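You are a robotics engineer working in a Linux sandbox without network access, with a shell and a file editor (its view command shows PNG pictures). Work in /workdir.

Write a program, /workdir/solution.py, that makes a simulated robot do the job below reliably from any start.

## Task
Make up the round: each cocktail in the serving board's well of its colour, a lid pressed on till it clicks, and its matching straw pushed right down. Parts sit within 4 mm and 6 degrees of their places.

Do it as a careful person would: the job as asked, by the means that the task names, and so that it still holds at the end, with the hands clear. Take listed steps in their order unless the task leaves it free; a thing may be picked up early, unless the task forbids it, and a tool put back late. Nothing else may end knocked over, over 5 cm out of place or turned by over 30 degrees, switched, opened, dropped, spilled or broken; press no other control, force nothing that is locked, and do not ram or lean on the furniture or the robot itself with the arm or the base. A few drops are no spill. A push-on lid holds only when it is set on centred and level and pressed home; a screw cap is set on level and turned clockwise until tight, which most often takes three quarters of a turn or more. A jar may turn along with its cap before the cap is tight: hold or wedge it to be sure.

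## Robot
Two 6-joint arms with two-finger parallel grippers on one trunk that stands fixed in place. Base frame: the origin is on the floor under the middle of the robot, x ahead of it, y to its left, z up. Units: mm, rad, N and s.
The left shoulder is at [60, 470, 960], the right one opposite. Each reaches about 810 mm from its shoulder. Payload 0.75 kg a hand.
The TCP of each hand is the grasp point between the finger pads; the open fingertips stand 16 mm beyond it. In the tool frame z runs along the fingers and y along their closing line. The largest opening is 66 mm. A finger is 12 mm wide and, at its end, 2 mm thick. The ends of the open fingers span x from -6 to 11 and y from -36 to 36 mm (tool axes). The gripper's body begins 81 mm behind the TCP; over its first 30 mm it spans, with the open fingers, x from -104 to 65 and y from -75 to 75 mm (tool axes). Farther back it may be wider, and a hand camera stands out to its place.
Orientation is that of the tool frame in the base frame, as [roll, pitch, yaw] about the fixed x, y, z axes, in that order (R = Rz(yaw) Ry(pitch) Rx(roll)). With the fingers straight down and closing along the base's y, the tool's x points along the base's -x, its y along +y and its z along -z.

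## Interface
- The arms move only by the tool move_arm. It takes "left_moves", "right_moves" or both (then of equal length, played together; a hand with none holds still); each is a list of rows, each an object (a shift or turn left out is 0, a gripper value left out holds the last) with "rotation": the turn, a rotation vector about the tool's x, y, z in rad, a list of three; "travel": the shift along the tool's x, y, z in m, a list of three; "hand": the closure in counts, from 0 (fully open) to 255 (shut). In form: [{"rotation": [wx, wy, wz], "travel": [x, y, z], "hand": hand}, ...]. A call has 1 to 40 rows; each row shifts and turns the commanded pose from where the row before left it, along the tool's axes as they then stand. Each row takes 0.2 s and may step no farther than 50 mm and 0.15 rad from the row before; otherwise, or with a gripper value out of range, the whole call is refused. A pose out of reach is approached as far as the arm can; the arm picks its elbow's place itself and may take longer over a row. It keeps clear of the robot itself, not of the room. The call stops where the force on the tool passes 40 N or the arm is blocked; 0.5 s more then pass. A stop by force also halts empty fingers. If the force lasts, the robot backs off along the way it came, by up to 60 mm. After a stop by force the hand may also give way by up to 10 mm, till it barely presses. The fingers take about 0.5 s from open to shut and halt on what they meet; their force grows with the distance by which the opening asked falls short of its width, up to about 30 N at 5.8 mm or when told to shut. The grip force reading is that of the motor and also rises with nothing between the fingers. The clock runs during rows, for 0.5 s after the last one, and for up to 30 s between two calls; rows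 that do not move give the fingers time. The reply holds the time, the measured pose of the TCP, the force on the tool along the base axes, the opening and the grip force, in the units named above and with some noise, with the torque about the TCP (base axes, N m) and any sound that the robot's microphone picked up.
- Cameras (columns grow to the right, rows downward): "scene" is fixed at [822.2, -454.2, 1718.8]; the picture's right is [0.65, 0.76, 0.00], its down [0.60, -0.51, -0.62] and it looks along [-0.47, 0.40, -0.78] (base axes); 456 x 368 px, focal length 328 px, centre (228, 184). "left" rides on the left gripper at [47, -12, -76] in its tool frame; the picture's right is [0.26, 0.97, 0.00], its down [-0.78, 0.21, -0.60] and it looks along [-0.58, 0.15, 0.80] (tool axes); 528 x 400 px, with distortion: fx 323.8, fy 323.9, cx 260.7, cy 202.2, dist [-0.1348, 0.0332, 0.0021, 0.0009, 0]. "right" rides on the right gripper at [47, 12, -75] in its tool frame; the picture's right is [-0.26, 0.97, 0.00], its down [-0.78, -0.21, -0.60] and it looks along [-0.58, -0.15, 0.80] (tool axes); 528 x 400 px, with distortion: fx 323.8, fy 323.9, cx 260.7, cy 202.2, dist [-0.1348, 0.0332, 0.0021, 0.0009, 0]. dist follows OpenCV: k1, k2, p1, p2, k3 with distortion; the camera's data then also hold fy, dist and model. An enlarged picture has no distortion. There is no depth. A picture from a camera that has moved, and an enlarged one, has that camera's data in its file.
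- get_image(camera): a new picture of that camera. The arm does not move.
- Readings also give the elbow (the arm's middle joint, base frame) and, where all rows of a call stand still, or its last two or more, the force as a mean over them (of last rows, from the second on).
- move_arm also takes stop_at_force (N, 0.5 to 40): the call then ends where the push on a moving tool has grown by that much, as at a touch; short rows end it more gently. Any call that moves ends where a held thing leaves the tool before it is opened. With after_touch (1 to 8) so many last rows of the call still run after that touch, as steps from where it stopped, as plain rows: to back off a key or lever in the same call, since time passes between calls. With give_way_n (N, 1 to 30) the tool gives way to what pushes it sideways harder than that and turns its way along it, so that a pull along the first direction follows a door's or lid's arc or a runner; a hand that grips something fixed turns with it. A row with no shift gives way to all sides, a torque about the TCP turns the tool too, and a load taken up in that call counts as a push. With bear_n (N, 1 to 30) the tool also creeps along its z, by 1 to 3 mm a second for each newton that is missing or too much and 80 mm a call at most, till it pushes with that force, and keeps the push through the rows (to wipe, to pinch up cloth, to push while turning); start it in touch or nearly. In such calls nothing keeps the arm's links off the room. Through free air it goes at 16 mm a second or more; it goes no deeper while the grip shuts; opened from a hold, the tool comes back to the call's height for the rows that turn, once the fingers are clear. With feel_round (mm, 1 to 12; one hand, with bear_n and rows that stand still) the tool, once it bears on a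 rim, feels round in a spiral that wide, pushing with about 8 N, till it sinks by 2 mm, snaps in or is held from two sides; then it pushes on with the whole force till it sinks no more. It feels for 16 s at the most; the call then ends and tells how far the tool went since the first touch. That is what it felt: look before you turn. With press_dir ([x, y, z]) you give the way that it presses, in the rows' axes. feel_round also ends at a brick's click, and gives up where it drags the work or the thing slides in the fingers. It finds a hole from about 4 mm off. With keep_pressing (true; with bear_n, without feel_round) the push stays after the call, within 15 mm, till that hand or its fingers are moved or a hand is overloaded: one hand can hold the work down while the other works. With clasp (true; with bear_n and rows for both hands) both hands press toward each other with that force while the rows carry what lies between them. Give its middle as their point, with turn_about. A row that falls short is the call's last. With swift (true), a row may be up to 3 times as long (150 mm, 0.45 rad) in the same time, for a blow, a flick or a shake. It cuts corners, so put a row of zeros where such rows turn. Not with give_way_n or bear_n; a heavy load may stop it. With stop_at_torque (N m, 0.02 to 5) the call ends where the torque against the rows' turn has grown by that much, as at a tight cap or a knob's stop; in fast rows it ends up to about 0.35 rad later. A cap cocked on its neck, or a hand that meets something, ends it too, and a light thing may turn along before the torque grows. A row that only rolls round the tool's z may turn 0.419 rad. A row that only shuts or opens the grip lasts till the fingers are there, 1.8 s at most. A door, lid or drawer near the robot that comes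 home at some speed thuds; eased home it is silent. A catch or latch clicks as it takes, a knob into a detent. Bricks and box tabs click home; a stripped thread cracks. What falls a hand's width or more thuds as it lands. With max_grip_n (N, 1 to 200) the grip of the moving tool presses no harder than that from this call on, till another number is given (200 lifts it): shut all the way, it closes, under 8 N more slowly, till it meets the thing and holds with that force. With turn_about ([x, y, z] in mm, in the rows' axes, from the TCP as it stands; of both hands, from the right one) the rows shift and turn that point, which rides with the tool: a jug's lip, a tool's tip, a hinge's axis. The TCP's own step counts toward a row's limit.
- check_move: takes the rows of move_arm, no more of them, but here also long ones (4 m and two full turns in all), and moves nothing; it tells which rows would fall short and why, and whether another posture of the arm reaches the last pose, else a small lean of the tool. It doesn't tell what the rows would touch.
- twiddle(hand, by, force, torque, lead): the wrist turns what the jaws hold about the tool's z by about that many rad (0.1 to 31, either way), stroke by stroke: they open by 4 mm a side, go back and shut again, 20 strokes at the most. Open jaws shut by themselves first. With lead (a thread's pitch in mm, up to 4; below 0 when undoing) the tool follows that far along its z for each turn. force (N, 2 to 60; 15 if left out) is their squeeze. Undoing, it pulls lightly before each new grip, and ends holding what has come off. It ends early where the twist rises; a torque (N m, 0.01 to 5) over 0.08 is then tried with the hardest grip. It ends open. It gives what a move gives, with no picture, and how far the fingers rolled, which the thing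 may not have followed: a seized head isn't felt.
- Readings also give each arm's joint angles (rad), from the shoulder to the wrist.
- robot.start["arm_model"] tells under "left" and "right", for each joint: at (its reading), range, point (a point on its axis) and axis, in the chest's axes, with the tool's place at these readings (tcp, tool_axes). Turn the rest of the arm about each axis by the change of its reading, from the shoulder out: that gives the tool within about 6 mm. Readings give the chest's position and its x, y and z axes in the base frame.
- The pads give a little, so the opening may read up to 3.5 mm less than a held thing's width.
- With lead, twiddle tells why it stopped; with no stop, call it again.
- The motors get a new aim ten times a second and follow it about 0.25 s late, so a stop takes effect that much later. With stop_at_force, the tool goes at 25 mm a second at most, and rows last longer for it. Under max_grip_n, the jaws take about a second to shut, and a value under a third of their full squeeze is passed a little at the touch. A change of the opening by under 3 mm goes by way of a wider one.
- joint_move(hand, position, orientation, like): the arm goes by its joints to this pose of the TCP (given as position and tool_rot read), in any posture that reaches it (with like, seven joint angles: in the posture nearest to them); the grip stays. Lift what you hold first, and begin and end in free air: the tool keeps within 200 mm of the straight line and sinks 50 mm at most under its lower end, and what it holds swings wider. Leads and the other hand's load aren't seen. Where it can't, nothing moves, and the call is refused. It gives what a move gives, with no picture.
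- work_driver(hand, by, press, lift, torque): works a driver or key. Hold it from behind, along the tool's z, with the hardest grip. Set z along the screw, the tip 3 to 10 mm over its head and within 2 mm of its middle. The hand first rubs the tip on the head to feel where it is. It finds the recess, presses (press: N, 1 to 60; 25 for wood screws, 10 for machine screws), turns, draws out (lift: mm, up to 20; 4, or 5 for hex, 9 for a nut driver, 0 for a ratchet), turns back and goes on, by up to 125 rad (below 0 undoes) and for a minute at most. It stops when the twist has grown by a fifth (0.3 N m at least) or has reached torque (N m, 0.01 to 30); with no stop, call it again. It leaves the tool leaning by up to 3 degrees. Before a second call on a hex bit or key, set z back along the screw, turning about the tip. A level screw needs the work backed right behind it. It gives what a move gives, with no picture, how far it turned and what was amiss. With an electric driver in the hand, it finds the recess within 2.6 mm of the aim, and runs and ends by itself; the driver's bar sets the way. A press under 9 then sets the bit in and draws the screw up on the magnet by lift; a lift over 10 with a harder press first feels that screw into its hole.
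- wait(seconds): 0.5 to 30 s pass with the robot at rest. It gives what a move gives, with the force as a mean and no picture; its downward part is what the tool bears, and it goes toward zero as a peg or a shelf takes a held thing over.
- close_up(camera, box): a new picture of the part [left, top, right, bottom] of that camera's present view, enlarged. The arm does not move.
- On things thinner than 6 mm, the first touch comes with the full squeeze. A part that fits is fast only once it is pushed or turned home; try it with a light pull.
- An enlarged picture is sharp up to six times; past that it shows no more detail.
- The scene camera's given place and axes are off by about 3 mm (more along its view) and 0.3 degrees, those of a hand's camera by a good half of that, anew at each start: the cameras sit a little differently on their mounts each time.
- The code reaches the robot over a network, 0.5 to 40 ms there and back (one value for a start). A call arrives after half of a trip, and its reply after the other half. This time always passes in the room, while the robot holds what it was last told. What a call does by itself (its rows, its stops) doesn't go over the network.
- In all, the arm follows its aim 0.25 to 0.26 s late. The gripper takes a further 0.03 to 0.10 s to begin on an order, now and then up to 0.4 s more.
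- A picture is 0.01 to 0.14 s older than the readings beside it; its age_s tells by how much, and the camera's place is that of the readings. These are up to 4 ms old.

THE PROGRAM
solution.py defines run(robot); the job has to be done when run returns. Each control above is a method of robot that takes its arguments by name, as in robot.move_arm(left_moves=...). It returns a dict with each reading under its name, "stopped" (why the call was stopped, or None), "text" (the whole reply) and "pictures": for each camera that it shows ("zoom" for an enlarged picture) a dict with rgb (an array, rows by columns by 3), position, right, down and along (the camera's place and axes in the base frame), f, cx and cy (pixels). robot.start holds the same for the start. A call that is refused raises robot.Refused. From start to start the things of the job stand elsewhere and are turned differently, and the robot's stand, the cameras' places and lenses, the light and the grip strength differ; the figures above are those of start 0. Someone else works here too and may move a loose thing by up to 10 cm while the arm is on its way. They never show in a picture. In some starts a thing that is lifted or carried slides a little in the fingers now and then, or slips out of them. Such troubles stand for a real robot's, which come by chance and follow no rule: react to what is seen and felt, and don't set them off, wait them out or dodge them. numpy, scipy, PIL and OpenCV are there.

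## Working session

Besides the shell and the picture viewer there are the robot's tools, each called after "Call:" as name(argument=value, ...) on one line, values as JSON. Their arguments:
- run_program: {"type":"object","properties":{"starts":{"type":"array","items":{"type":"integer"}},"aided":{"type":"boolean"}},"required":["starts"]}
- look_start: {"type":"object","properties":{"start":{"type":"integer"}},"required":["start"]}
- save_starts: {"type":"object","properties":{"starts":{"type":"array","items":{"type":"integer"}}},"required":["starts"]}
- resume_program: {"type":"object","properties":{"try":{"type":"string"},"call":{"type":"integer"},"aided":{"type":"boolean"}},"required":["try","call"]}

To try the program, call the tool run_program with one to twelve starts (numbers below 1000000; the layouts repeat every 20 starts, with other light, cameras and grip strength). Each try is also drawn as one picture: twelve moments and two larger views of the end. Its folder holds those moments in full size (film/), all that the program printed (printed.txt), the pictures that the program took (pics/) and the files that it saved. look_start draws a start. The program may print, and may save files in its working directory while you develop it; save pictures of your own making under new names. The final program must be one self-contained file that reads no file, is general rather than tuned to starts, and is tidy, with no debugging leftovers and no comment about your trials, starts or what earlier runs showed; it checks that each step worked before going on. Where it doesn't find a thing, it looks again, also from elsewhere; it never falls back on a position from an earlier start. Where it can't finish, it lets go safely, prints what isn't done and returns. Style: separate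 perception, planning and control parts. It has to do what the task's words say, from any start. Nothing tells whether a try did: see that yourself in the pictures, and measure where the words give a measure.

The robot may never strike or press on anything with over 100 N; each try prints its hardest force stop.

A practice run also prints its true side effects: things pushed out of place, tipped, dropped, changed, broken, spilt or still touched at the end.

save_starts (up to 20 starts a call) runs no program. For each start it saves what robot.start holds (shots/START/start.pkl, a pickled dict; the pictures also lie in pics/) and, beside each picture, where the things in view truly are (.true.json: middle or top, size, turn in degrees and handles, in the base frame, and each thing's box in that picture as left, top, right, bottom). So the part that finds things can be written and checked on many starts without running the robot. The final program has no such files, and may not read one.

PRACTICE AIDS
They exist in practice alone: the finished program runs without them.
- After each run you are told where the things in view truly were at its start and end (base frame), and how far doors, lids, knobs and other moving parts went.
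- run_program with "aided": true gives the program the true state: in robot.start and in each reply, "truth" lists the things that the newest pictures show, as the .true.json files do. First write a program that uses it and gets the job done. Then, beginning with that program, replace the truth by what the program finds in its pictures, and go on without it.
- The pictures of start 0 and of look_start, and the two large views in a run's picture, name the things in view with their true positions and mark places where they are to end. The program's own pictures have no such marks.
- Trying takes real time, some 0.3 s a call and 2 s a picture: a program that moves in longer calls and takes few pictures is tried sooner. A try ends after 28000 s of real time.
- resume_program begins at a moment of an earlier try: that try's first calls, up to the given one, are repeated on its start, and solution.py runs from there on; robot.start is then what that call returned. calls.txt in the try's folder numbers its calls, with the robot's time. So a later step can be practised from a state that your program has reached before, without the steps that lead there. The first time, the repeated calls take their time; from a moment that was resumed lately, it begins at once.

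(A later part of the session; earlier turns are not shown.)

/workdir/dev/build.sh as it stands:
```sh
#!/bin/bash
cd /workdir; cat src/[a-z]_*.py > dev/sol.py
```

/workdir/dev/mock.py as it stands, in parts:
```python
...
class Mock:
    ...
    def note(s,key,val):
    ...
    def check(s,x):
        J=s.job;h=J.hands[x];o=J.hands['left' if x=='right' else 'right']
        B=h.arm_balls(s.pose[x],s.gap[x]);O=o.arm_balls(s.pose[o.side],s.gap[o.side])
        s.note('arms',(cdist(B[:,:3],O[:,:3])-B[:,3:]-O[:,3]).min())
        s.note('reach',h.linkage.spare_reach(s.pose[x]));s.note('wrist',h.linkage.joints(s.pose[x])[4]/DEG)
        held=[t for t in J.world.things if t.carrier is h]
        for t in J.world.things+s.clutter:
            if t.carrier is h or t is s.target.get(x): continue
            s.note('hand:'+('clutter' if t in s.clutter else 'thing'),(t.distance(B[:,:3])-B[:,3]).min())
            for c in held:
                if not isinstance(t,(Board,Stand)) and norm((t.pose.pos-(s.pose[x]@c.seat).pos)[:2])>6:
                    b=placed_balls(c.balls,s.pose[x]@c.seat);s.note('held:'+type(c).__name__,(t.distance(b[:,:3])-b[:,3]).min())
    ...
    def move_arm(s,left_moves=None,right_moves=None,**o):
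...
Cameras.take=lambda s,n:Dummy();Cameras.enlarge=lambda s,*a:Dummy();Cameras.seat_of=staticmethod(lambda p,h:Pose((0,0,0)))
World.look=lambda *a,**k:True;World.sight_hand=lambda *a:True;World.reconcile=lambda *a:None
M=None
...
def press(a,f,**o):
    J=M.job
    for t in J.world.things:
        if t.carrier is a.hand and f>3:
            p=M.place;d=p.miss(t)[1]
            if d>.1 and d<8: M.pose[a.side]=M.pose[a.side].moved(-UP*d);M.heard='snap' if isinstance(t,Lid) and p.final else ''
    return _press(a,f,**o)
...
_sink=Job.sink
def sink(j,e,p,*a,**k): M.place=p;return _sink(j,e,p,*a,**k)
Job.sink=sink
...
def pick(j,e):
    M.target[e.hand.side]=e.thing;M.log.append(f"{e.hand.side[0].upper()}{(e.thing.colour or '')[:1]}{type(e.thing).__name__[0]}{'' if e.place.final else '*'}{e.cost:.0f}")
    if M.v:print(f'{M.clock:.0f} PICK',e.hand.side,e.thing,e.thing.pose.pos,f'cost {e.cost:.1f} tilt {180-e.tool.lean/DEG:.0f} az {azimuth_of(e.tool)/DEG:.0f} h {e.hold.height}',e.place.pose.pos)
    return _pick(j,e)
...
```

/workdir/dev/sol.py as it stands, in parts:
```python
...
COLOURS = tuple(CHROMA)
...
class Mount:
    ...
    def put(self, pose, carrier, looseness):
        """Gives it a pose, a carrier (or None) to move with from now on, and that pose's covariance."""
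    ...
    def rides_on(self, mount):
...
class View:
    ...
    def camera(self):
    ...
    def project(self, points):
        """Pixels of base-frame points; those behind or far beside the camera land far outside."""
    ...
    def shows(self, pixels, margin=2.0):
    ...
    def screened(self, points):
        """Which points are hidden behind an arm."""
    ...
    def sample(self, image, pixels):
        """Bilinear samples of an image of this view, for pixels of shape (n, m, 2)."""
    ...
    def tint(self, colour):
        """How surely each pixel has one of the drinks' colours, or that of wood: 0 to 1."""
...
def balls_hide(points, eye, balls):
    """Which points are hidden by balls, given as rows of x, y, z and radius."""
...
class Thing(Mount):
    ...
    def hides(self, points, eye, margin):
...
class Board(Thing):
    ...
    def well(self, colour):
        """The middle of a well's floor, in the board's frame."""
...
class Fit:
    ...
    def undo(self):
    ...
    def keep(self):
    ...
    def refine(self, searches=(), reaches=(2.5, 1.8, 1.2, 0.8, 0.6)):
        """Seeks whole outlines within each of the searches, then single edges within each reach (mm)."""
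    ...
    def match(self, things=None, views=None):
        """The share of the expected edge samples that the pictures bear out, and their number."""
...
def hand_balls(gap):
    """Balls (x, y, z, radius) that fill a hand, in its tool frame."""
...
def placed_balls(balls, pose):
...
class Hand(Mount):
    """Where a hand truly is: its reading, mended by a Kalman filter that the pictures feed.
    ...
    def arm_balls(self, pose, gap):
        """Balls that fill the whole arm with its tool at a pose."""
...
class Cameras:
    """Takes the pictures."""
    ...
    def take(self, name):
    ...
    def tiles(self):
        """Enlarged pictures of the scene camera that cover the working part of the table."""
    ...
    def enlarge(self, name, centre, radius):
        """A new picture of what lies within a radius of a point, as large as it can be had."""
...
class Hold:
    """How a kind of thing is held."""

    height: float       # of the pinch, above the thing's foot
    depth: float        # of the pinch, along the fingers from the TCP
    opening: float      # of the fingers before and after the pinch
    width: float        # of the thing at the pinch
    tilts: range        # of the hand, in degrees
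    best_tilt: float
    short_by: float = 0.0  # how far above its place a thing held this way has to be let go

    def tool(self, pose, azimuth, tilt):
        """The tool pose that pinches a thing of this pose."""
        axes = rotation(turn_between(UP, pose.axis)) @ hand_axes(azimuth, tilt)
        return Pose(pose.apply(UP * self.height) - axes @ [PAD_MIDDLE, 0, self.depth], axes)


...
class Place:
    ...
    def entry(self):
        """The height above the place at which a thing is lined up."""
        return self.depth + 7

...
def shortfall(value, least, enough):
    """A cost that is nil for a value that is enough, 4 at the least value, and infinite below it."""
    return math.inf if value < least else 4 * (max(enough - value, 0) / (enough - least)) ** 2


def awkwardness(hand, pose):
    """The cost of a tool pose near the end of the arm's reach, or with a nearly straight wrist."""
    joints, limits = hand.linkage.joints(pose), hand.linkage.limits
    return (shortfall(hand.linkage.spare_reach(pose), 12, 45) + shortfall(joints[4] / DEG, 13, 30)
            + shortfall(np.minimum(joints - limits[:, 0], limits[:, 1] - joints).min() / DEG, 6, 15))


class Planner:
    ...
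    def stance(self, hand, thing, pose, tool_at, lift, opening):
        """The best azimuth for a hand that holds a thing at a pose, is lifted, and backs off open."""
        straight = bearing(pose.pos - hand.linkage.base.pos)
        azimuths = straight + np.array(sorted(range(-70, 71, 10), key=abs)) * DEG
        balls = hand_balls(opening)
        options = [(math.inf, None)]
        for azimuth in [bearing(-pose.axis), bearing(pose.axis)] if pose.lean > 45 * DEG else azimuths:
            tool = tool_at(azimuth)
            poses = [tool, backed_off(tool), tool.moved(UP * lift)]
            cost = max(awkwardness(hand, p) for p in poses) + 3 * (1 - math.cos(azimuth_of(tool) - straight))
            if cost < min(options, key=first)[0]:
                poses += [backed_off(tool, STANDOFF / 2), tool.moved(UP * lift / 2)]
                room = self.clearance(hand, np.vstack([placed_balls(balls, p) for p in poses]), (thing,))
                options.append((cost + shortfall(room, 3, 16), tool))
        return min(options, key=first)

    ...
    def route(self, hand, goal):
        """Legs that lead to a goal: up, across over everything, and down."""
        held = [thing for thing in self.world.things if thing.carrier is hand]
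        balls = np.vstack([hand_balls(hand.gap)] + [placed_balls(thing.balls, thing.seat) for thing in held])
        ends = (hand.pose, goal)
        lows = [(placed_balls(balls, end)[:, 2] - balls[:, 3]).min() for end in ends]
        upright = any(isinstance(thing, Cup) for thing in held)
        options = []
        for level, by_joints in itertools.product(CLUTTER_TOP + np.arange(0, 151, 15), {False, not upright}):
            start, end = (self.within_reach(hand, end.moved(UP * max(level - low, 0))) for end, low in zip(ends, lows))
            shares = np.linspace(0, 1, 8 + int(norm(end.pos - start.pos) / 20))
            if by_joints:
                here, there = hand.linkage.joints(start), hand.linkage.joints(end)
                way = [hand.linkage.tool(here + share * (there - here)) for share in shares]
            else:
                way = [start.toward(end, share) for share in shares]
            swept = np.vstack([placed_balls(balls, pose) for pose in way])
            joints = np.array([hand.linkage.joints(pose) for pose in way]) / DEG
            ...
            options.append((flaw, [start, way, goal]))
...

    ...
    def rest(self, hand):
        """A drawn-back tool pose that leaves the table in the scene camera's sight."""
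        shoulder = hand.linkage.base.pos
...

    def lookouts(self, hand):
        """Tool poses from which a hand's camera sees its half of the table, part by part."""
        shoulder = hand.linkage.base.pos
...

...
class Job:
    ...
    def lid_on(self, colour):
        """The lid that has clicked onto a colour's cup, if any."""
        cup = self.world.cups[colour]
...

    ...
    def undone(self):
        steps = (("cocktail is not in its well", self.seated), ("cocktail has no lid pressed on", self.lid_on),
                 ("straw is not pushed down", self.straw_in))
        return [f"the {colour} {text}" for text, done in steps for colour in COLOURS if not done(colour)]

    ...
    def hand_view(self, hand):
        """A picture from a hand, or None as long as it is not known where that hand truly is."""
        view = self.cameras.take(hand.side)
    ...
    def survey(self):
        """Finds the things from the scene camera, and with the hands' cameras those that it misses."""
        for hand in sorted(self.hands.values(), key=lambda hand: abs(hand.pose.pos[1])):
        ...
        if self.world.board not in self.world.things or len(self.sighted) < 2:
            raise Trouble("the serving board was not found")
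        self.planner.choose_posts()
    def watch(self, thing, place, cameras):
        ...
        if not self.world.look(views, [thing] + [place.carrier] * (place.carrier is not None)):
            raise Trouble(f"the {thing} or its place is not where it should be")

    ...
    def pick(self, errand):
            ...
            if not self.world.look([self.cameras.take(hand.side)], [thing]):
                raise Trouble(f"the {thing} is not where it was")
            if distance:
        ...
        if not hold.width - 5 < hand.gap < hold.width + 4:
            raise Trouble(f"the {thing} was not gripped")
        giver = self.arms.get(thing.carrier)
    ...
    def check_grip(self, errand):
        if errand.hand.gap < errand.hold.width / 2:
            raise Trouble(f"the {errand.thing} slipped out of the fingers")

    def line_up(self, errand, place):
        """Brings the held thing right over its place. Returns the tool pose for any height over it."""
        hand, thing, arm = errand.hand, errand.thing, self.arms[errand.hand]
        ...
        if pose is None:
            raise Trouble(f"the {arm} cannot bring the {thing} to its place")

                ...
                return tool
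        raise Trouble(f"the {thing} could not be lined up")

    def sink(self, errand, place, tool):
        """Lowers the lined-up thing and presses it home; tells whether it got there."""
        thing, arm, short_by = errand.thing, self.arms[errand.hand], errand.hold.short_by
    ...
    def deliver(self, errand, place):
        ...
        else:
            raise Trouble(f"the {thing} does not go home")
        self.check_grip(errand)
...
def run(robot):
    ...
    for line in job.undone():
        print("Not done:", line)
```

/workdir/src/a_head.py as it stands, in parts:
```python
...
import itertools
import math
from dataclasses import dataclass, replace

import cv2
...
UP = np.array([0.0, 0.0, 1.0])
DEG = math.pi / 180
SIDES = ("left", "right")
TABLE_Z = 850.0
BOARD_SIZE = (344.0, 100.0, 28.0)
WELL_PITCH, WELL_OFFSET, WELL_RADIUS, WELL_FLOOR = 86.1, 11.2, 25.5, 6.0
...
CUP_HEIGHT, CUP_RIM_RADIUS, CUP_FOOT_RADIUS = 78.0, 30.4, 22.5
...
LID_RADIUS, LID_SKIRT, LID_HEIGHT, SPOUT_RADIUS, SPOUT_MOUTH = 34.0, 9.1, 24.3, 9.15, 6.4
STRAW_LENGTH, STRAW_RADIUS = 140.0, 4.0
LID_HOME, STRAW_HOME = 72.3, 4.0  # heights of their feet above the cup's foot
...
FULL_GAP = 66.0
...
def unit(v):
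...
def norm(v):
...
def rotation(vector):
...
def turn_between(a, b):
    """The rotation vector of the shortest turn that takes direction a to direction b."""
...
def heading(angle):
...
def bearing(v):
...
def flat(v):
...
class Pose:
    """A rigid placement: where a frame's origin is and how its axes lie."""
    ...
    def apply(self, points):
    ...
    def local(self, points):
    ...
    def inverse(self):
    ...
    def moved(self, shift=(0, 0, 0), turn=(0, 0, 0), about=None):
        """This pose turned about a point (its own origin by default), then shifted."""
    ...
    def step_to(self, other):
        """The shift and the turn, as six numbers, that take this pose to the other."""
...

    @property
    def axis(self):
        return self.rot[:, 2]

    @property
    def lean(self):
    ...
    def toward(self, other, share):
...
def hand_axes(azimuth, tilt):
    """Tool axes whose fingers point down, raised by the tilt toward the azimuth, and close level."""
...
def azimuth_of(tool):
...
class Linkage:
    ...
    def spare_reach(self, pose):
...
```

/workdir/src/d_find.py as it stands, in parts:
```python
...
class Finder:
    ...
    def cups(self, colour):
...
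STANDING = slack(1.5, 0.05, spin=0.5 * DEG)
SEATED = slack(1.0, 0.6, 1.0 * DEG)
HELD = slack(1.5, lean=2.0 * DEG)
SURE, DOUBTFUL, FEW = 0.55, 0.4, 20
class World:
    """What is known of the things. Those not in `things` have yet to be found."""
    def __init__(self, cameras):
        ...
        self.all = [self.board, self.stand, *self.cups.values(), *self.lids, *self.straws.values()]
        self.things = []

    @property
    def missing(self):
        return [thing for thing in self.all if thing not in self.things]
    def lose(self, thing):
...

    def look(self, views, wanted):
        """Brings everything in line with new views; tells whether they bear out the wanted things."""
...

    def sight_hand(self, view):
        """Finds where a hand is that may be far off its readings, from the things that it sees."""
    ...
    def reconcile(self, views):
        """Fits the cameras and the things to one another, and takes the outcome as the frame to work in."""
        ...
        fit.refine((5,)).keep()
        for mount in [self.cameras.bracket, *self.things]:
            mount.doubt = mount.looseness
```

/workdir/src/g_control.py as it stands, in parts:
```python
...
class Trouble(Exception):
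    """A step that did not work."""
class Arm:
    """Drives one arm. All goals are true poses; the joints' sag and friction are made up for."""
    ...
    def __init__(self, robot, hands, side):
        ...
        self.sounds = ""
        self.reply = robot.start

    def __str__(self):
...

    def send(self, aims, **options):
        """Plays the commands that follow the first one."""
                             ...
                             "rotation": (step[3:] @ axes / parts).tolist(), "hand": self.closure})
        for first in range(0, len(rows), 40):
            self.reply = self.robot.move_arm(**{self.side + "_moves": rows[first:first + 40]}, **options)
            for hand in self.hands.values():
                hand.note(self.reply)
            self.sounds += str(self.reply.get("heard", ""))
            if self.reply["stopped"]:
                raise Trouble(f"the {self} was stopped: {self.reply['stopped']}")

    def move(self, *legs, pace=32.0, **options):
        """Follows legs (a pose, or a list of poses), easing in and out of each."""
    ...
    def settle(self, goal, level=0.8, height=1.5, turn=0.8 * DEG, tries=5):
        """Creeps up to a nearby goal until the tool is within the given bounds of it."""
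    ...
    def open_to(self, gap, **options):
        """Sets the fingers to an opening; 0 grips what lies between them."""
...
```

View /workdir/view/a.png

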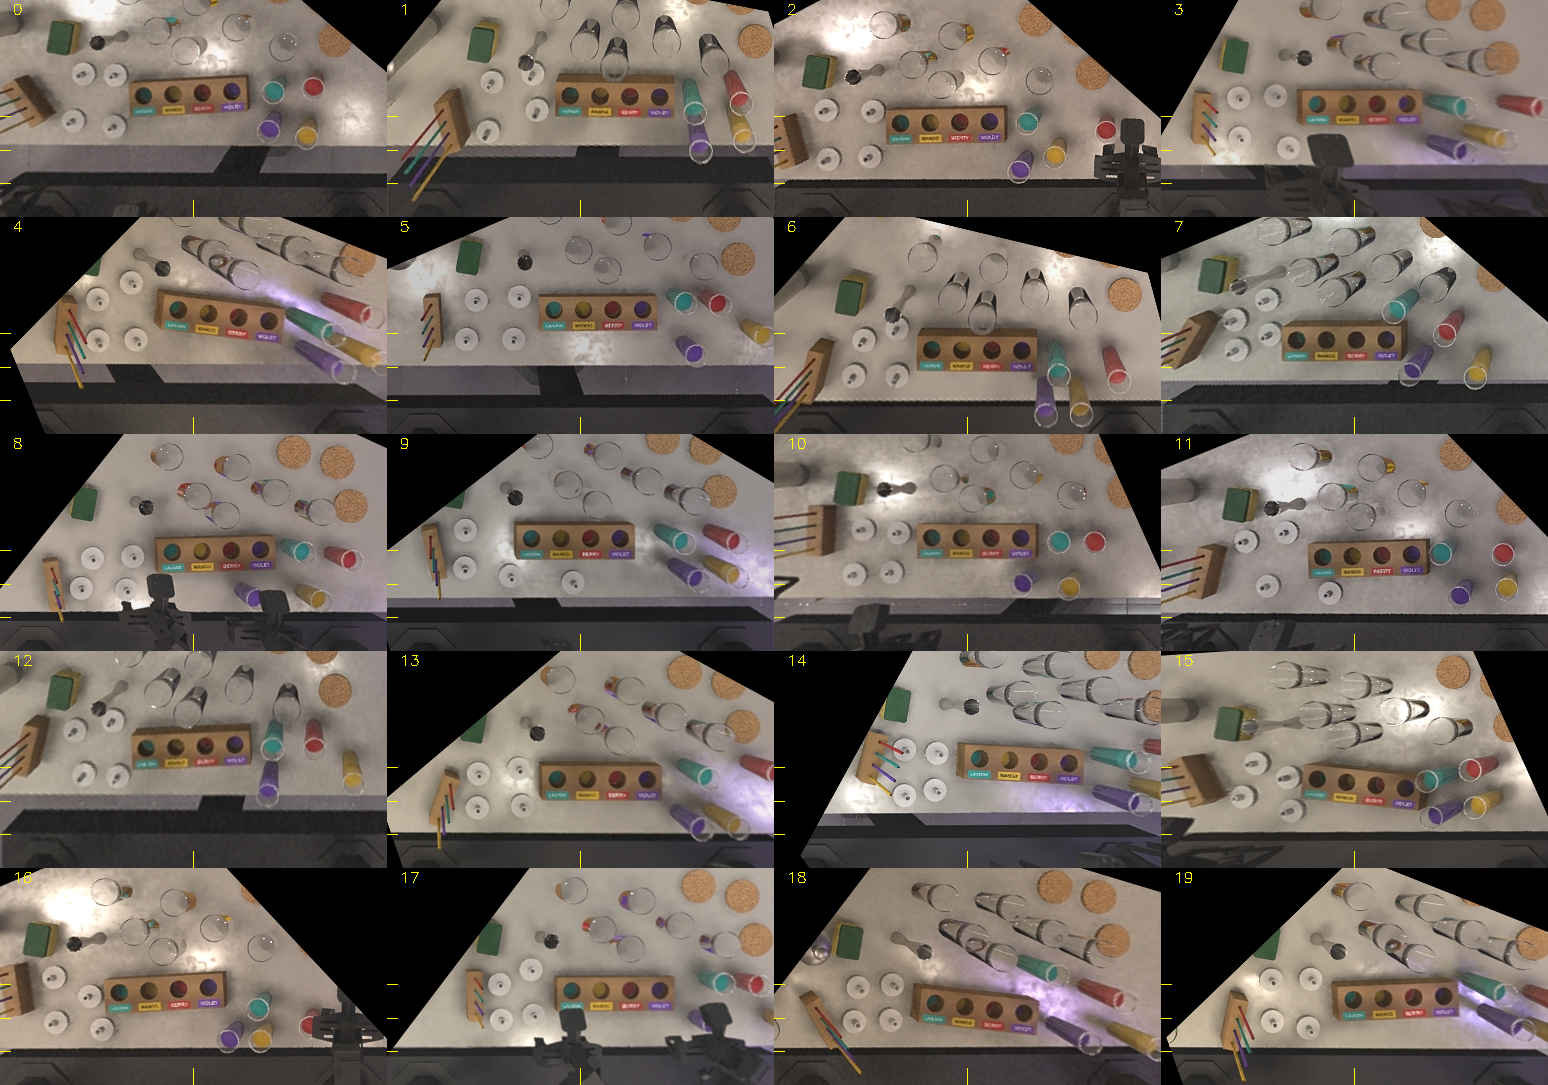

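```bash
cd /workdir; cp -r src src_v1; cat > src/f_plan.py <<'E'

# ======================================================================================
# Planning: grips, ways and places to watch from
# ======================================================================================

PAD_MIDDLE = 3.0
STANDOFF, LIFT = 55.0, 45.0
TABLE_ALLOWANCE = 9.0
CLUTTER_TOP = TABLE_Z + 100
RELAY_COST = 4.0


@dataclass(frozen=True)
class Hold:
    """How a kind of thing is held."""

    height: float   # of the pinch, above the thing's foot
    depth: float    # of the pinch, along the fingers from the TCP
    opening: float  # of the fingers before and after the pinch
    width: float    # of the thing at the pinch
    tilts: range    # of the hand, in degrees
    best_tilt: float

    @property
    def pinch(self):
        return np.array([PAD_MIDDLE, 0, self.depth])

    def tool(self, pose, azimuth, tilt):
        """The tool pose that pinches a thing of this pose."""
        axes = rotation(turn_between(UP, pose.axis)) @ hand_axes(azimuth, tilt)
        return Pose(pose.apply(UP * self.height) - axes @ self.pinch, axes)


HOLDS = {
    Cup: Hold(52.0, 2.0, 66.0, 55.0, range(10, 56, 5), 25),
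    Lid: Hold(20.0, 9.0, 40.0, 2 * SPOUT_RADIUS, range(5, 51, 5), 20),
    Straw: Hold(STRAW_LENGTH - 12, 6.0, 26.0, 2 * STRAW_RADIUS, range(15, 81, 5), 35),
}


def holds_for(thing):
    hold = HOLDS[type(thing)]
    if isinstance(thing.carrier, Hand):
        return [replace(hold, height=height) for height in (90.0, 75.0, 60.0, 45.0)]
    return [hold]


@dataclass
class Place:
    """Where a thing's foot is to go, in its carrier's frame."""

    carrier: Mount
    spot: np.ndarray
    depth: float = 0.0        # how far the thing sinks in on its way there
    least_pinch: float = 0.0  # the lowest grip on the thing that leaves room for the fingers there

    @property
    def pose(self):
        if self.carrier is None:
            return Pose(self.spot)
        return Pose(self.carrier.pose.apply(self.spot), rotation(turn_between(UP, self.carrier.pose.axis)))

    @property
    def entry(self):
        """The height above the place at which a thing is lined up."""
        return self.depth + 8

    @property
    def in_air(self):
        return self.carrier is None and self.spot[2] > CLUTTER_TOP

    def short_by(self, hold):
        """How far above the place a thing has to be let go."""
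        return max(self.least_pinch - hold.height, 0.0)

    def miss(self, thing):
        """How far a thing is beside the place, where it enters it, and how far above it."""
        above = self.pose.local(thing.pose.pos)[2]
        return norm(self.pose.local(thing.pose.apply(UP * max(self.depth - above, 0)))[:2]), above

    def guides(self, thing):
        aside, above = self.miss(thing)
        return aside < 3.5 and -4 < above < self.depth - 2 and thing.pose.lean < 6 * DEG

    def holds(self, thing):
        return self.guides(thing) and self.miss(thing)[1] < 2.5


def well_place(board, colour):
    return Place(board, board.well(colour), BOARD_SIZE[2] - WELL_FLOOR)


def lid_place(cup):
    return Place(cup, UP * LID_HOME, CUP_HEIGHT - LID_HOME)


def straw_place(lid):
    depth = LID_HOME + LID_HEIGHT - STRAW_HOME
    return Place(lid, UP * (STRAW_HOME - LID_HOME), depth, depth + 18)


@dataclass
class Errand:
    """One hand takes a thing to a place: to its goal, or to a station on the way there."""

    cost: float
    hand: Hand = None
    thing: Thing = None
    hold: Hold = None
    take: Pose = None   # the tool's pose at the pick
    leave: Pose = None  # and at the place
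    place: Place = None
    goal: Place = None
    origin: Pose = None  # where the thing may be put back


def cheapest(errands):
    return min(errands, key=lambda errand: errand.cost, default=Errand(math.inf))


def backed_off(pose, distance=STANDOFF):
    return pose.moved(-distance * pose.axis)


def shortfall(value, least, enough):
    """A cost that is nil for a value that is enough, 4 at the least value, and infinite below it."""
    return math.inf if value < least else 4 * (max(enough - value, 0) / (enough - least)) ** 2


def awkwardness(hand, pose):
    """The cost of a tool pose near the end of the arm's reach, or with a nearly straight wrist."""
    joints, limits = hand.linkage.joints(pose), hand.linkage.limits
    return (shortfall(hand.linkage.spare_reach(pose), 12, 45) + shortfall(joints[4] / DEG, 13, 30)
            + shortfall(np.minimum(joints - limits[:, 0], limits[:, 1] - joints).min() / DEG, 6, 15))


def distance_between(balls, others):
    return float((cdist(balls[:, :3], others[:, :3]) - balls[:, 3:] - others[:, 3]).min())


def share_in_sight(points, eye, balls):
    return 1 - balls_hide(np.array(points, float), eye, balls).mean()


class Planner:
    def __init__(self, world):
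        self.world, self.hands = world, world.cameras.hands
        self.scene_eye = world.cameras.whole["scene"].camera.pos
        self.tried = Counter()

    def other(self, hand):
        return self.hands[SIDES[hand.side == SIDES[0]]]

    def clearance(self, balls, *ignore):
        """The least distance from some balls to the table and the things."""
        gaps = [thing.distance(balls[:, :3]) for thing in self.world.things
                if not any(thing.rides_on(other) for other in ignore)]
        return float((np.min([balls[:, 2] - TABLE_Z + TABLE_ALLOWANCE, *gaps], 0) - balls[:, 3]).min())

    # ---------------------------------------------------------------- grips

    def stance(self, hand, thing, pose, tool_at, lift, opening):
        """The best azimuth for a hand that holds a thing at a pose, is lifted, and backs off open."""
        straight = bearing(pose.pos - hand.linkage.base.pos)
        azimuths = straight + np.array(sorted(range(-70, 71, 10), key=abs)) * DEG
        balls = hand_balls(opening)
        giver = thing.carrier.balls if thing.carrier is self.other(hand) and pose.pos[2] > CLUTTER_TOP else None
        options = [(math.inf, None)]
        for azimuth in azimuths:
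            tool = tool_at(azimuth)
            poses = [tool, backed_off(tool), tool.moved(UP * lift)]
            cost = max(awkwardness(hand, p) for p in poses) + 3 * (1 - math.cos(azimuth_of(tool) - straight))
            if cost < min(options, key=first)[0]:
                poses += [backed_off(tool, STANDOFF / 2), tool.moved(UP * lift / 2)]
                room = self.clearance(np.vstack([placed_balls(balls, p) for p in poses]), thing)
                if giver is not None:
                    room = min(room, distance_between(hand.arm_balls(tool, opening), giver) - 10)
                options.append((cost + shortfall(room, 3, 16), tool))
        return min(options, key=first)

    def errand(self, hand, thing, place):
        """The best grip with which one hand can take a thing to a place; grips that failed cost more."""
        lift = 0.0 if isinstance(thing.carrier, Hand) or place.guides(thing) else LIFT
        best = Errand(math.inf)
        for hold in holds_for(thing):
            short_by = place.short_by(hold)
            stops = (place.pose.moved(UP * short_by), place.entry - short_by), (thing.pose, lift)
            for tilt in sorted(hold.tilts, key=lambda t: abs(t - hold.best_tilt)):
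                cost = ((tilt - hold.best_tilt) / 18) ** 2 + short_by / 25 + self.tried[hand, thing, tilt // 10]
                tools = []
                for pose, rise in stops:
                    if cost < best.cost:
                        extra, tool = self.stance(hand, thing, pose, lambda a: hold.tool(pose, a, tilt * DEG),
                                                  rise, hold.opening)
                        cost, tools = cost + extra, [tool] + tools
                if cost < best.cost:
                    best = Errand(cost, hand, thing, hold, *tools, place, place, thing.pose)
        return best

    def discourage(self, errand):
        tilt = round(180 - (errand.origin.inverse() @ errand.take).lean / DEG)
        self.tried[errand.hand, errand.thing, tilt // 10] += 1

    def stations(self, thing, in_air=False):
        """Free places just before the board, where one hand can leave a thing for the other."""
        board = self.world.board.pose
        before = -math.copysign(BOARD_SIZE[1] / 2 + LID_RADIUS + 12, board.rot[0, 1])
        if in_air:
            return [Place(None, board.apply([x, before / 2, 165])) for x in range(-120, 121, 60)]
        spots = board.apply([(x, before, 0) for x in range(-150, 151, 60)]) * [1, 1, 0] + UP * TABLE_Z
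        others = [other for other in self.world.things if other is not thing]
        return [Place(None, spot) for spot in spots if spot[0] > self.world.nearest - 15
                and min(other.distance([spot + UP * LID_SKIRT])[0] for other in others) > LID_RADIUS + 10]

    def bring(self, thing, goal):
        """The errand that takes a thing to its goal, or to a station from which the other hand goes on."""
        best = cheapest(self.errand(hand, thing, goal) for hand in self.hands.values())
        hand = min(self.hands.values(), key=lambda hand: norm(hand.linkage.base.pos - thing.pose.pos))
        for station in self.stations(thing, isinstance(thing, Straw)):
            leg = self.errand(hand, thing, station) if best.cost > RELAY_COST else best
            if leg.cost + RELAY_COST < best.cost:
                seat, thing.pose = thing.seat, station.pose
                onward = self.errand(self.other(hand), thing, goal)
                thing.seat = seat
                best = cheapest([best, replace(leg, cost=leg.cost + RELAY_COST + onward.cost, goal=goal)])
        return best

    def delivery(self, errand):
        """The pose for a held thing at its place, turned about its axis as suits the hand; or None."""
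        place, grasp = errand.place, errand.thing.seat.inverse()
        short_by = place.short_by(errand.hold)
        pose = place.pose.moved(UP * short_by)
        _, tool = self.stance(errand.hand, errand.thing, pose,
                              lambda a: pose @ Pose((0, 0, 0), rotation(UP * (a - azimuth_of(grasp)))) @ grasp,
                              place.entry - short_by, errand.hold.opening)
        return tool and tool @ errand.thing.seat

    # ---------------------------------------------------------------- ways

    def route(self, hand, goal):
        """Legs that lead to a goal: up, across over everything, and down."""
        held = [thing for thing in self.world.things if thing.carrier is hand]
        balls = np.vstack([hand_balls(hand.gap)] + [placed_balls(thing.balls, thing.seat) for thing in held])
        other, ends = self.other(hand).balls, (hand.pose, goal)
        lows = [(placed_balls(balls, end)[:, 2] - balls[:, 3]).min() for end in ends]
        apart = min(35, *(distance_between(hand.arm_balls(end, hand.gap), other) for end in ends))
        upright = any(isinstance(thing, Cup) for thing in held)
        options = []
        for rise, bend in itertools.product(range(0, 151, 15), (0, 70, 140) if upright else (0, None, 70, 140)):
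            start, end = (self.within_reach(hand, end.moved(UP * max(CLUTTER_TOP + rise - low, 0)))
                          for end, low in zip(ends, lows))
            way = self.way(hand, start, end, bend)
            swept = np.vstack([placed_balls(balls, pose) for pose in way])
            joints = np.array([hand.linkage.joints(pose) for pose in way]) / DEG
            flaw = min(self.clearance(swept, *self.hands.values()) - 18,
                       (swept[:, 2] - swept[:, 3]).min() - CLUTTER_TOP + 12,
                       min(distance_between(hand.arm_balls(pose, hand.gap), other) for pose in way[::2]) - apart + 5,
                       3 * (min(map(hand.linkage.spare_reach, way)) - 8), 3 * (joints[:, 4].min() - 12),
                       3 * (170 - np.abs(joints).max()), 60 - np.abs(np.diff(joints, axis=0)).max(), 0)
            options.append((flaw, [start, way, goal]))
            if flaw == 0:
                break
        return max(options, key=first)[1]

    @staticmethod
    def way(hand, start, end, bend):
        """Poses on a line that is bent toward the shoulder; with no bend given, a swing of the joints."""
        shares = np.linspace(0, 1, 8 + int(norm(end.pos - start.pos) / 20))
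        if bend is None:
            here, there = hand.linkage.joints(start), hand.linkage.joints(end)
            return [hand.linkage.tool(here + share * (there - here)) for share in shares]
        inward = unit(flat(2 * hand.linkage.base.pos - start.pos - end.pos))
        return [start.toward(end, share).moved(inward * bend * math.sin(math.pi * share)) for share in shares]

    @staticmethod
    def within_reach(hand, pose):
        inward = unit(flat(hand.linkage.base.pos - pose.pos))
        for _ in range(100):
            if hand.linkage.spare_reach(pose) < 12:
                pose = pose.moved(2 * inward)
        return pose

    # ---------------------------------------------------------------- places to wait and to watch from

    def rest(self, hand):
        """A drawn-back tool pose that leaves the table in the scene camera's sight."""
        shoulder = hand.linkage.base.pos
        inward = -math.copysign(1, shoulder[1])
        table = spots(range(250, 601, 50), range(-560, 561, 40), [TABLE_Z + 20])
        options = []
        for swing, distance in itertools.product(range(-30, 71, 20), (200, 270)):
            spot = flat(shoulder) + distance * heading(inward * swing * DEG) + UP * (TABLE_Z + 250)
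            tool = Pose(spot, hand_axes(bearing([420, 0.3 * shoulder[1], 0] - spot), 15 * DEG))
            seen = share_in_sight(table, self.scene_eye, hand.arm_balls(tool, FULL_GAP) + [0, 0, 0, 15])
            options.append((awkwardness(hand, tool) + ((swing - 20) / 60) ** 2 - 60 * seen, tool))
        return min(options, key=first)[1]

    def lookouts(self, hand):
        """Tool poses from which a hand's camera sees its half of the table, part by part."""
        shoulder = hand.linkage.base.pos
        inward = -math.copysign(1, shoulder[1])
        tools = [Pose(flat(shoulder) + distance * heading(inward * swing * DEG) + UP * (TABLE_Z + 260),
                      hand_axes(inward * turn * DEG, 0.0))
                 for swing, distance, turn in ((0, 220, 0), (45, 300, 10), (65, 450, 20), (15, 380, 60))]
        return [tool for tool in tools
                if distance_between(hand.arm_balls(tool, FULL_GAP), self.other(hand).balls) > 35]

    def post(self, errand):
        """Where the idle hand waits: clear of the working arm, with its camera on the errand's place."""
        worker, hand = errand.hand, self.other(errand.hand)
        over = [pose.moved(UP * 110) for pose in (errand.take, errand.leave)]
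        stops = [worker.pose, errand.take, errand.leave, backed_off(errand.take), backed_off(errand.leave)]
        stops += [over[0].toward(over[1], share) for share in np.linspace(0, 1, 6)]
        swept = np.vstack([worker.arm_balls(pose, FULL_GAP) for pose in stops])
        at_place = worker.arm_balls(errand.leave.moved(UP * errand.place.entry), errand.hold.width)
        target = errand.place.pose.apply(UP * errand.place.entry)
        scenery = target + np.array(spots((-30, 0, 30), (-30, 0, 30), (-20, 20)))
        lens, glance = self.world.cameras.whole[hand.side].offset.pos, 30 * DEG

        def cost(tool):
            eye, balls = tool.apply(lens), hand.arm_balls(tool, FULL_GAP)
            sight = unit(eye - target)
            askew = norm(turn_between(-sight, tool.rot @ [-math.sin(glance), 0, math.cos(glance)]))
            return (awkwardness(hand, tool) + shortfall(distance_between(balls, swept), 25, 60)
                    + shortfall(self.clearance(balls, *self.hands.values()), 25, 60)
                    + shortfall(tool.pos[2] - CLUTTER_TOP, 20, 50) + shortfall(-askew / DEG, -22, -8)
                    - 20 * share_in_sight(scenery, self.scene_eye, balls + [0, 0, 0, 15])
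                    - 6 * share_in_sight(scenery, eye, at_place)
                    + 3 * max(sight @ unit(self.scene_eye - target), 0) ** 4
                    + ((math.asin(sight[2]) / DEG - 33) / 15) ** 2 + abs(norm(eye - target) - 330) / 100)

        options = [(cost(hand.pose) - 1.5, hand.pose), (1e3, self.rest(hand))]
        outward = math.copysign(1, hand.linkage.base.pos[1])
        for swing, rise, distance in itertools.product(range(70, 161, 15), (24, 33, 42), (330, 400, 480, 560)):
            sight = heading(outward * swing * DEG) * math.cos(rise * DEG) + UP * math.sin(rise * DEG)
            axes = hand_axes(bearing(-sight), (90 - rise) * DEG - glance)
            tool = Pose(target + distance * sight - axes @ lens, axes)
            options.append((cost(tool), tool))
        return min(options, key=first)[1]
E
python - <<'E'
import re
p='/workdir/src/a_head.py';s=open(p).read()
s=s.replace("import math\n","import math\nfrom collections import Counter\n");open(p,'w').write(s)

p='/workdir/src/g_control.py';s=open(p).read()
s=s.replace('''        for first in range(0, len(rows), 40):
            self.reply = self.robot.move_arm(**{self.side + "_moves": rows[first:first + 40]}, **options)
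            for hand in self.hands.values():
                hand.note(self.reply)
            self.sounds += str(self.reply.get("heard", ""))
            if self.reply["stopped"]:
                raise Trouble(f"the {self} was stopped: {self.reply['stopped']}")
''','''        for index in range(0, len(rows), 40):
            try:
                reply = self.robot.move_arm(**{self.side + "_moves": rows[index:index + 40]})
            except self.robot.Refused as refusal:
                raise Trouble(f"a move of the {self} was refused: {refusal}") from refusal
            for hand in self.hands.values():
                hand.note(reply)
            self.sounds += str(reply.get("heard", ""))
            if reply["stopped"] or "out of reach" in reply["text"]:
                self.push = 0.0
                raise Trouble(f"the {self} was stopped: {reply['stopped'] or 'out of reach'}")
''')
s=s.replace('''        self.reply = robot.start
''','').replace('''    @property
    def force(self):
        return np.array(self.reply.get(self.side + "_mean force") or self.reply[self.side + "_ft_force"])

''','').replace(", **options","")
open(p,'w').write(s)

p='/workdir/src/d_find.py';s=open(p).read()
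a=s.index("    def look(self, views, wanted):");b=s.index("    def sight_hand")
s=s[:a]+'''    def look(self, views, thing=None, support=None):
        """Brings everything in line with new views; tells whether they bear out a thing and its support."""
        for widening, searches in ((1, (5,)), (16, (16, 6))):
            fit = self.fit(views)
            for sought in filter(None, (thing, support)):
                fit.free[sought] = sought.doubt + (widening - 1) * sought.looseness
            fit.refine(searches)
            if isinstance(thing, Straw) and abs(slide := self.slide(thing, views)) > 2:
                shift = Pose(UP * slide)
                fit.prior[thing], thing.seat = fit.prior[thing] @ shift, thing.seat @ shift
                fit.refine()
            share, count = fit.match([thing]) if thing else (1.0, FEW)
            if share >= SURE and count >= FEW and not (support and self.belied(support, fit, DOUBTFUL)):
                fit.keep()
                return True
            fit.undo()
        return False

    @staticmethod
    def belied(thing, fit, least):
        """Whether a fit's pictures show enough of a thing's place to tell that it is not there."""
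        share, count = fit.match([thing])
        return count >= 2 * FEW and share < least

    def slide(self, straw, views):
        """How far a straw lies along its own axis from where it is thought to be."""
        along = np.arange(-90.0, STRAW_LENGTH + 90)
        points, tints = straw.pose.apply(along[:, None] * UP), []
        for view in views:
            pixels = view.project(points)
            seen = view.shows(pixels) & ~view.screened(points)
            for other in self.things:
                if other is not straw:
                    seen &= ~other.hides(points, view.camera.pos, 2.0)
            tints.append(np.where(seen, view.sample(view.tint(straw.colour), pixels[None])[0], np.nan))
        seen = ~np.isnan(tints)
        votes = np.nansum(np.array(tints) - 0.6, 0) / np.maximum(seen.sum(0), 1)
        slides = along[:-int(STRAW_LENGTH) + 1]
        scores = np.convolve(votes, np.ones(int(STRAW_LENGTH)), "valid") - 0.03 * np.abs(slides)
        return slides[scores.argmax()] if scores.max() > scores[slides == 0][0] + 1 else 0.0

'''+s[b:]
s=s.replace('''        self.things = []

''','''        self.things = []
        self.nearest = math.inf  # the least x at which a thing was seen to stand: there is table

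''',1)
s=s.replace('''        for mount in [self.cameras.bracket, *self.things]:
            mount.doubt = mount.looseness
''','''        for mount in [self.cameras.bracket, *self.things]:
            mount.doubt = mount.looseness
        self.nearest = min([self.nearest] + [thing.pose.pos[0] for thing in self.things])
''')
open(p,'w').write(s)
E
cat > src/h_job.py <<'E'


# ======================================================================================
# The job
# ======================================================================================


class Job:
    PATIENCE = 25  # fresh looks at the table
    TRIES = 6      # setbacks with one thing; at every third it is put back

    def __init__(self, robot):
        self.hands = {side: Hand(robot.start, side) for side in SIDES}
        self.arms = {hand: Arm(robot, self.hands, side) for side, hand in self.hands.items()}
        self.cameras = Cameras(robot, self.hands)
        self.world = World(self.cameras)
        self.planner = Planner(self.world)
        self.sighted = set()
        self.clicked = set()
        self.in_hand = {}
        self.setbacks = Counter()

    # ---------------------------------------------------------------- state of the round

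    def seated(self, colour):
        cup, board = self.world.cups[colour], self.world.board
        return cup in self.world.things and cup.carrier is board and well_place(board, colour).holds(cup)

    def lid_on(self, colour):
        """The lid that has clicked onto a colour's cup, if any."""
        cup = self.world.cups[colour]
        return next((lid for lid in self.clicked if lid in self.world.things and lid.carrier is cup), None)

    def straw_in(self, colour):
        straw, lid = self.world.straws[colour], self.lid_on(colour)
        return bool(lid) and straw in self.world.things and straw.carrier is lid and straw_place(lid).holds(straw)

    def undone(self):
        steps = (("cocktail is not in its well", self.seated), ("cocktail has no lid pressed on", self.lid_on),
                 ("straw is not pushed down", self.straw_in))
        return [f"the {colour} {text}" for text, done in steps for colour in COLOURS if not done(colour)]

    def wanted(self):
        """Step by step, what is left to do: pairs of the things that would serve and their place."""
        world = self.world
        yield [([world.cups[c]], well_place(world.board, c)) for c in COLOURS if not self.seated(c)]
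        loose = [lid for lid in world.lids if lid not in map(self.lid_on, COLOURS)]
        yield [([lid for lid in loose if lid.carrier is world.cups[c]] or loose, lid_place(world.cups[c]))
               for c in COLOURS if self.seated(c) and not self.lid_on(c)]
        yield [([world.straws[c]], straw_place(self.lid_on(c))) for c in COLOURS
               if self.lid_on(c) and not self.straw_in(c)]

    def next_errand(self):
        """An errand of the earliest open step. Far places come first, while nothing stands in the way."""
        def stretch(errand):
            hand = errand.hand if errand.place is errand.goal else self.planner.other(errand.hand)
            return max(norm(errand.goal.pose.pos - h.linkage.base.pos) for h in (hand, errand.hand))

        usable = [thing for thing in self.world.things if self.setbacks[thing] < self.TRIES]
        for step in self.wanted():
            errands = [cheapest(self.planner.bring(thing, place) for thing in things if thing in usable)
                       for things, place in step]
            errands = [errand for errand in errands if errand.cost < math.inf]
            if errands:
                return max(errands, key=stretch)
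        return None

    # ---------------------------------------------------------------- looking

    def travel(self, hand, goal):
        if norm(hand.pose.step_to(goal) * [1, 1, 1, 200, 200, 200]) > 20:
            self.arms[hand].move(*self.planner.route(hand, goal), pace=22 if hand in self.in_hand else 32)

    def make_way(self, errand):
        """Sends the idle hand to where it is out of the way and can watch."""
        idle = self.planner.other(errand.hand)
        self.travel(idle, self.planner.post(errand))
        self.arms[idle].open_to(FULL_GAP)

    def hand_view(self, hand):
        """A picture from a hand, or None as long as it is not known where that hand truly is."""
        view = self.cameras.take(hand.side)
        if hand in self.sighted or self.world.sight_hand(view):
            self.sighted.add(hand)
            return view
        return None

    def survey(self):
        """Finds the things from the scene camera, and with the hands' cameras those that it misses."""
        free = [hand for hand in self.hands.values() if hand not in self.in_hand]
        for hand in sorted(free, key=lambda hand: abs(hand.pose.pos[1])):
            self.travel(hand, self.planner.rest(hand))
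            self.arms[hand].open_to(FULL_GAP)
        views = self.cameras.tiles()
        self.world.survey(views)
        if len(self.sighted) < 2:
            self.world.reconcile(views + [view for view in map(self.hand_view, free) if view])
        else:
            self.world.look(views)
        for hand in free:
            for pose in self.planner.lookouts(hand):
                if self.world.missing or hand not in self.sighted:
                    self.travel(hand, pose)
                    view = self.hand_view(hand)
                    if view and self.world.look([view]):
                        self.world.survey([view])
            self.travel(hand, self.planner.rest(hand))
        if self.world.board not in self.world.things or len(self.sighted) < 2:
            raise Trouble("the serving board was not found")

    def watch(self, thing, place, support=None):
        """Measures a thing and its place from all three cameras."""
        ends = np.array([place.pose.apply(UP * place.depth), thing.pose.pos, thing.pose.apply(UP * thing.height)])
        centre, radius = (ends.min(0) + ends.max(0)) / 2, norm(np.ptp(ends, axis=0)) / 2 + 45
        views = [self.cameras.enlarge("scene", centre, radius)]
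        views += [self.cameras.enlarge(side, centre, radius) if norm(hand.pose.pos - centre) > 170
                  else self.cameras.take(side) for side, hand in self.hands.items()]
        if not self.world.look(views, thing, support):
            raise Trouble(f"the {thing} or its place is not where it should be")

    # ---------------------------------------------------------------- handling

    def pick(self, errand):
        hand, thing, hold, arm = errand.hand, errand.thing, errand.hold, self.arms[errand.hand]
        grasp, giver = thing.pose.inverse() @ errand.take, self.arms.get(thing.carrier)
        arm.open_to(hold.opening)
        self.travel(hand, backed_off(errand.take))
        for distance, level, height in ((STANDOFF, 1.5, 3.0), (0.0, 1.0, 2.0)):
            if not self.world.look([self.cameras.take(hand.side)], thing):
                raise Trouble(f"the {thing} is not where it was")
            arm.settle(backed_off(thing.pose @ grasp, distance), level, height, 1.5 * DEG)
            if distance:
                arm.move(thing.pose @ grasp, pace=14)
        arm.open_to(0)
        if not hold.width - 5 < hand.gap < hold.width + 4:
            raise Trouble(f"the {thing} was not gripped")
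        thing.put(thing.pose, hand, HELD)
        self.clicked.discard(thing)
        self.in_hand[hand] = errand
        if giver:
            del self.in_hand[giver.hand]
            giver.open_to(hold.opening)
            giver.move(backed_off(giver.hand.pose, 1.5 * STANDOFF), pace=14)
        elif not errand.place.guides(thing):
            arm.move(hand.pose.moved(UP * LIFT), pace=14)

    def check_grip(self, errand):
        """Makes sure that the thing is still held, and notes where along it the pinch now is."""
        if errand.hand.gap < errand.hold.width / 2:
            raise Trouble(f"the {errand.thing} slipped out of the fingers")
        errand.hold = replace(errand.hold, height=errand.thing.seat.local(errand.hold.pinch)[2])

    def line_up(self, errand):
        """Brings the held thing right over its place. Returns the tool pose for any height over it."""
        hand, thing, place, arm = errand.hand, errand.thing, errand.place, self.arms[errand.hand]
        pose = thing.pose if place.guides(thing) else self.planner.delivery(errand)
        if pose is None:
            raise Trouble(f"the {arm} cannot bring the {thing} to its place")

        def tool(height):
            spin = rotation(turn_between(thing.pose.axis, place.pose.axis)) @ thing.pose.rot
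            return Pose(place.pose.apply(UP * height), spin) @ thing.seat.inverse()

        if place.guides(thing):
            return tool
        over = Pose(place.pose.apply(UP * place.entry), pose.rot) @ thing.seat.inverse()
        arm.move(*self.planner.route(hand, over.moved(UP * 5))[:-1], pace=22)
        for _ in range(5):
            self.check_grip(errand)
            self.watch(thing, place, place.carrier)
            aside, above = place.miss(thing)
            close = aside < 3 and above < place.entry + 8 and norm(thing.pose.axis - place.pose.axis) < 2 * DEG
            if close or place.in_air:
                return tool
            arm.move(tool(np.clip(above, place.entry, place.entry + 20)), tool(place.entry + 3), pace=14)
            arm.settle(tool(place.entry + 2), 1.5, 3.0, 1.2 * DEG)
        raise Trouble(f"the {thing} could not be lined up")

    def is_home(self, errand):
        if isinstance(errand.place.carrier, Cup):
            return "snap" in self.arms[errand.hand].sounds
        aside, above = errand.place.miss(errand.thing)
        return aside < 5 and above < errand.place.short_by(errand.hold) + 3.5

    def sink(self, errand, tool):
        """Lowers the lined-up thing and presses it home; tells whether it got there."""
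        thing, place, arm = errand.thing, errand.place, self.arms[errand.hand]
        self.check_grip(errand)
        short_by = place.short_by(errand.hold)
        if not place.guides(thing):
            arm.move(tool(place.depth + 4), pace=9)
            arm.settle(tool(place.depth + 3), 0.8, 2.5)
        for height in [h for h in (place.depth - 14, place.depth / 2) if h > short_by + 15] + [short_by + 2]:
            if height < place.miss(thing)[1]:
                arm.move(tool(height), pace=9)
                if place.miss(thing)[1] > height + 9:
                    return False
        if short_by:
            return True
        click = isinstance(place.carrier, Cup)
        for force in (2.0, 4.0, 6.0, 9.0) + (13.0, 18.0) * click:
            aside = flat(tool(0).pos - errand.hand.pose.pos)
            if click and norm(aside) > 1.2 and not self.is_home(errand):
                arm.move(errand.hand.pose.moved(0.8 * aside))
            arm.press(force)
            if self.is_home(errand) and (click or place.miss(thing)[1] < 1.2) and (force > 2 or not place.carrier):
                break
        home = self.is_home(errand)
        arm.press(0.0)
        return home

    def release(self, errand, pose, carrier):
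        """Lets go of a thing, which comes to rest at a pose on a carrier, and backs off."""
        arm = self.arms[errand.hand]
        errand.thing.put(pose, carrier, SEATED if carrier else STANDING)
        del self.in_hand[errand.hand]
        arm.open_to(errand.hold.opening)
        arm.move(backed_off(errand.hand.pose), pace=14)

    def leave_at_place(self, errand):
        thing, place = errand.thing, errand.place
        if isinstance(place.carrier, Cup):
            self.clicked.add(thing)
        off = np.clip(flat(place.pose.local(thing.pose.pos)), -1, 1)
        self.release(errand, place.pose @ Pose(off), place.carrier)

    def deliver(self, errand):
        thing, place, arm = errand.thing, errand.place, self.arms[errand.hand]
        for _ in range(3):
            arm.sounds = ""
            tool = self.line_up(errand)
            if self.sink(errand, tool):
                self.check_grip(errand)
                self.leave_at_place(errand)
                return self.watch(thing, place)
            arm.move(tool(place.entry + 5), pace=9)
        raise Trouble(f"the {thing} does not go home")

    def carry_out(self, errand):
        """Does an errand, and the other hand's part after it if it ends at a station."""
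        thing, giving = errand.thing, isinstance(errand.thing.carrier, Hand)
        try:
            if errand.hand not in self.in_hand:
                if not giving:
                    self.make_way(errand)
                self.pick(errand)
            if giving:
                self.make_way(errand)
            if errand.place.in_air:
                self.line_up(errand)
            else:
                self.deliver(errand)
            onward = errand.place is not errand.goal and self.planner.errand(
                self.planner.other(errand.hand), thing, errand.goal)
            if onward and onward.cost == math.inf:
                raise Trouble(f"the {thing} cannot be taken over")
        except Trouble:
            self.setbacks[thing] += 1
            self.planner.discourage(errand)
            raise
        if onward:
            self.carry_out(onward)

    def put_back(self, errand):
        """Frees a hand: sets its thing down where it came from, or else on the table."""
        hand, thing, arm = errand.hand, errand.thing, self.arms[errand.hand]
        origin = errand.origin
        if origin.pos[2] > CLUTTER_TOP:
            spot = min(self.planner.stations(thing) or [errand.goal], key=lambda s: norm(s.pose.pos - origin.pos))
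            origin = Pose(spot.pose.pos, origin.rot)
        tool = origin @ thing.seat.inverse()
        self.travel(hand, tool.moved(UP * LIFT))
        arm.settle(tool.moved(UP * LIFT))
        arm.move(tool, pace=9)
        arm.settle(tool, 2.0, 1.5, tries=2)
        self.release(errand, origin, None)
        self.world.lose(thing)

    # ---------------------------------------------------------------- the whole

    def regroup(self):
        """After a trouble: takes stock of what the hands hold, and gets them clear of the things."""
        for hand, arm in self.arms.items():
            arm.press(0.0)
            errand = self.in_hand.get(hand)
            if errand and hand.gap < errand.hold.width / 2:
                del self.in_hand[hand]
                self.world.lose(errand.thing)
                errand.thing.put(errand.thing.pose, None, STANDING)
            elif errand and not errand.place.in_air and self.is_home(errand):
                self.leave_at_place(errand)
            elif errand:
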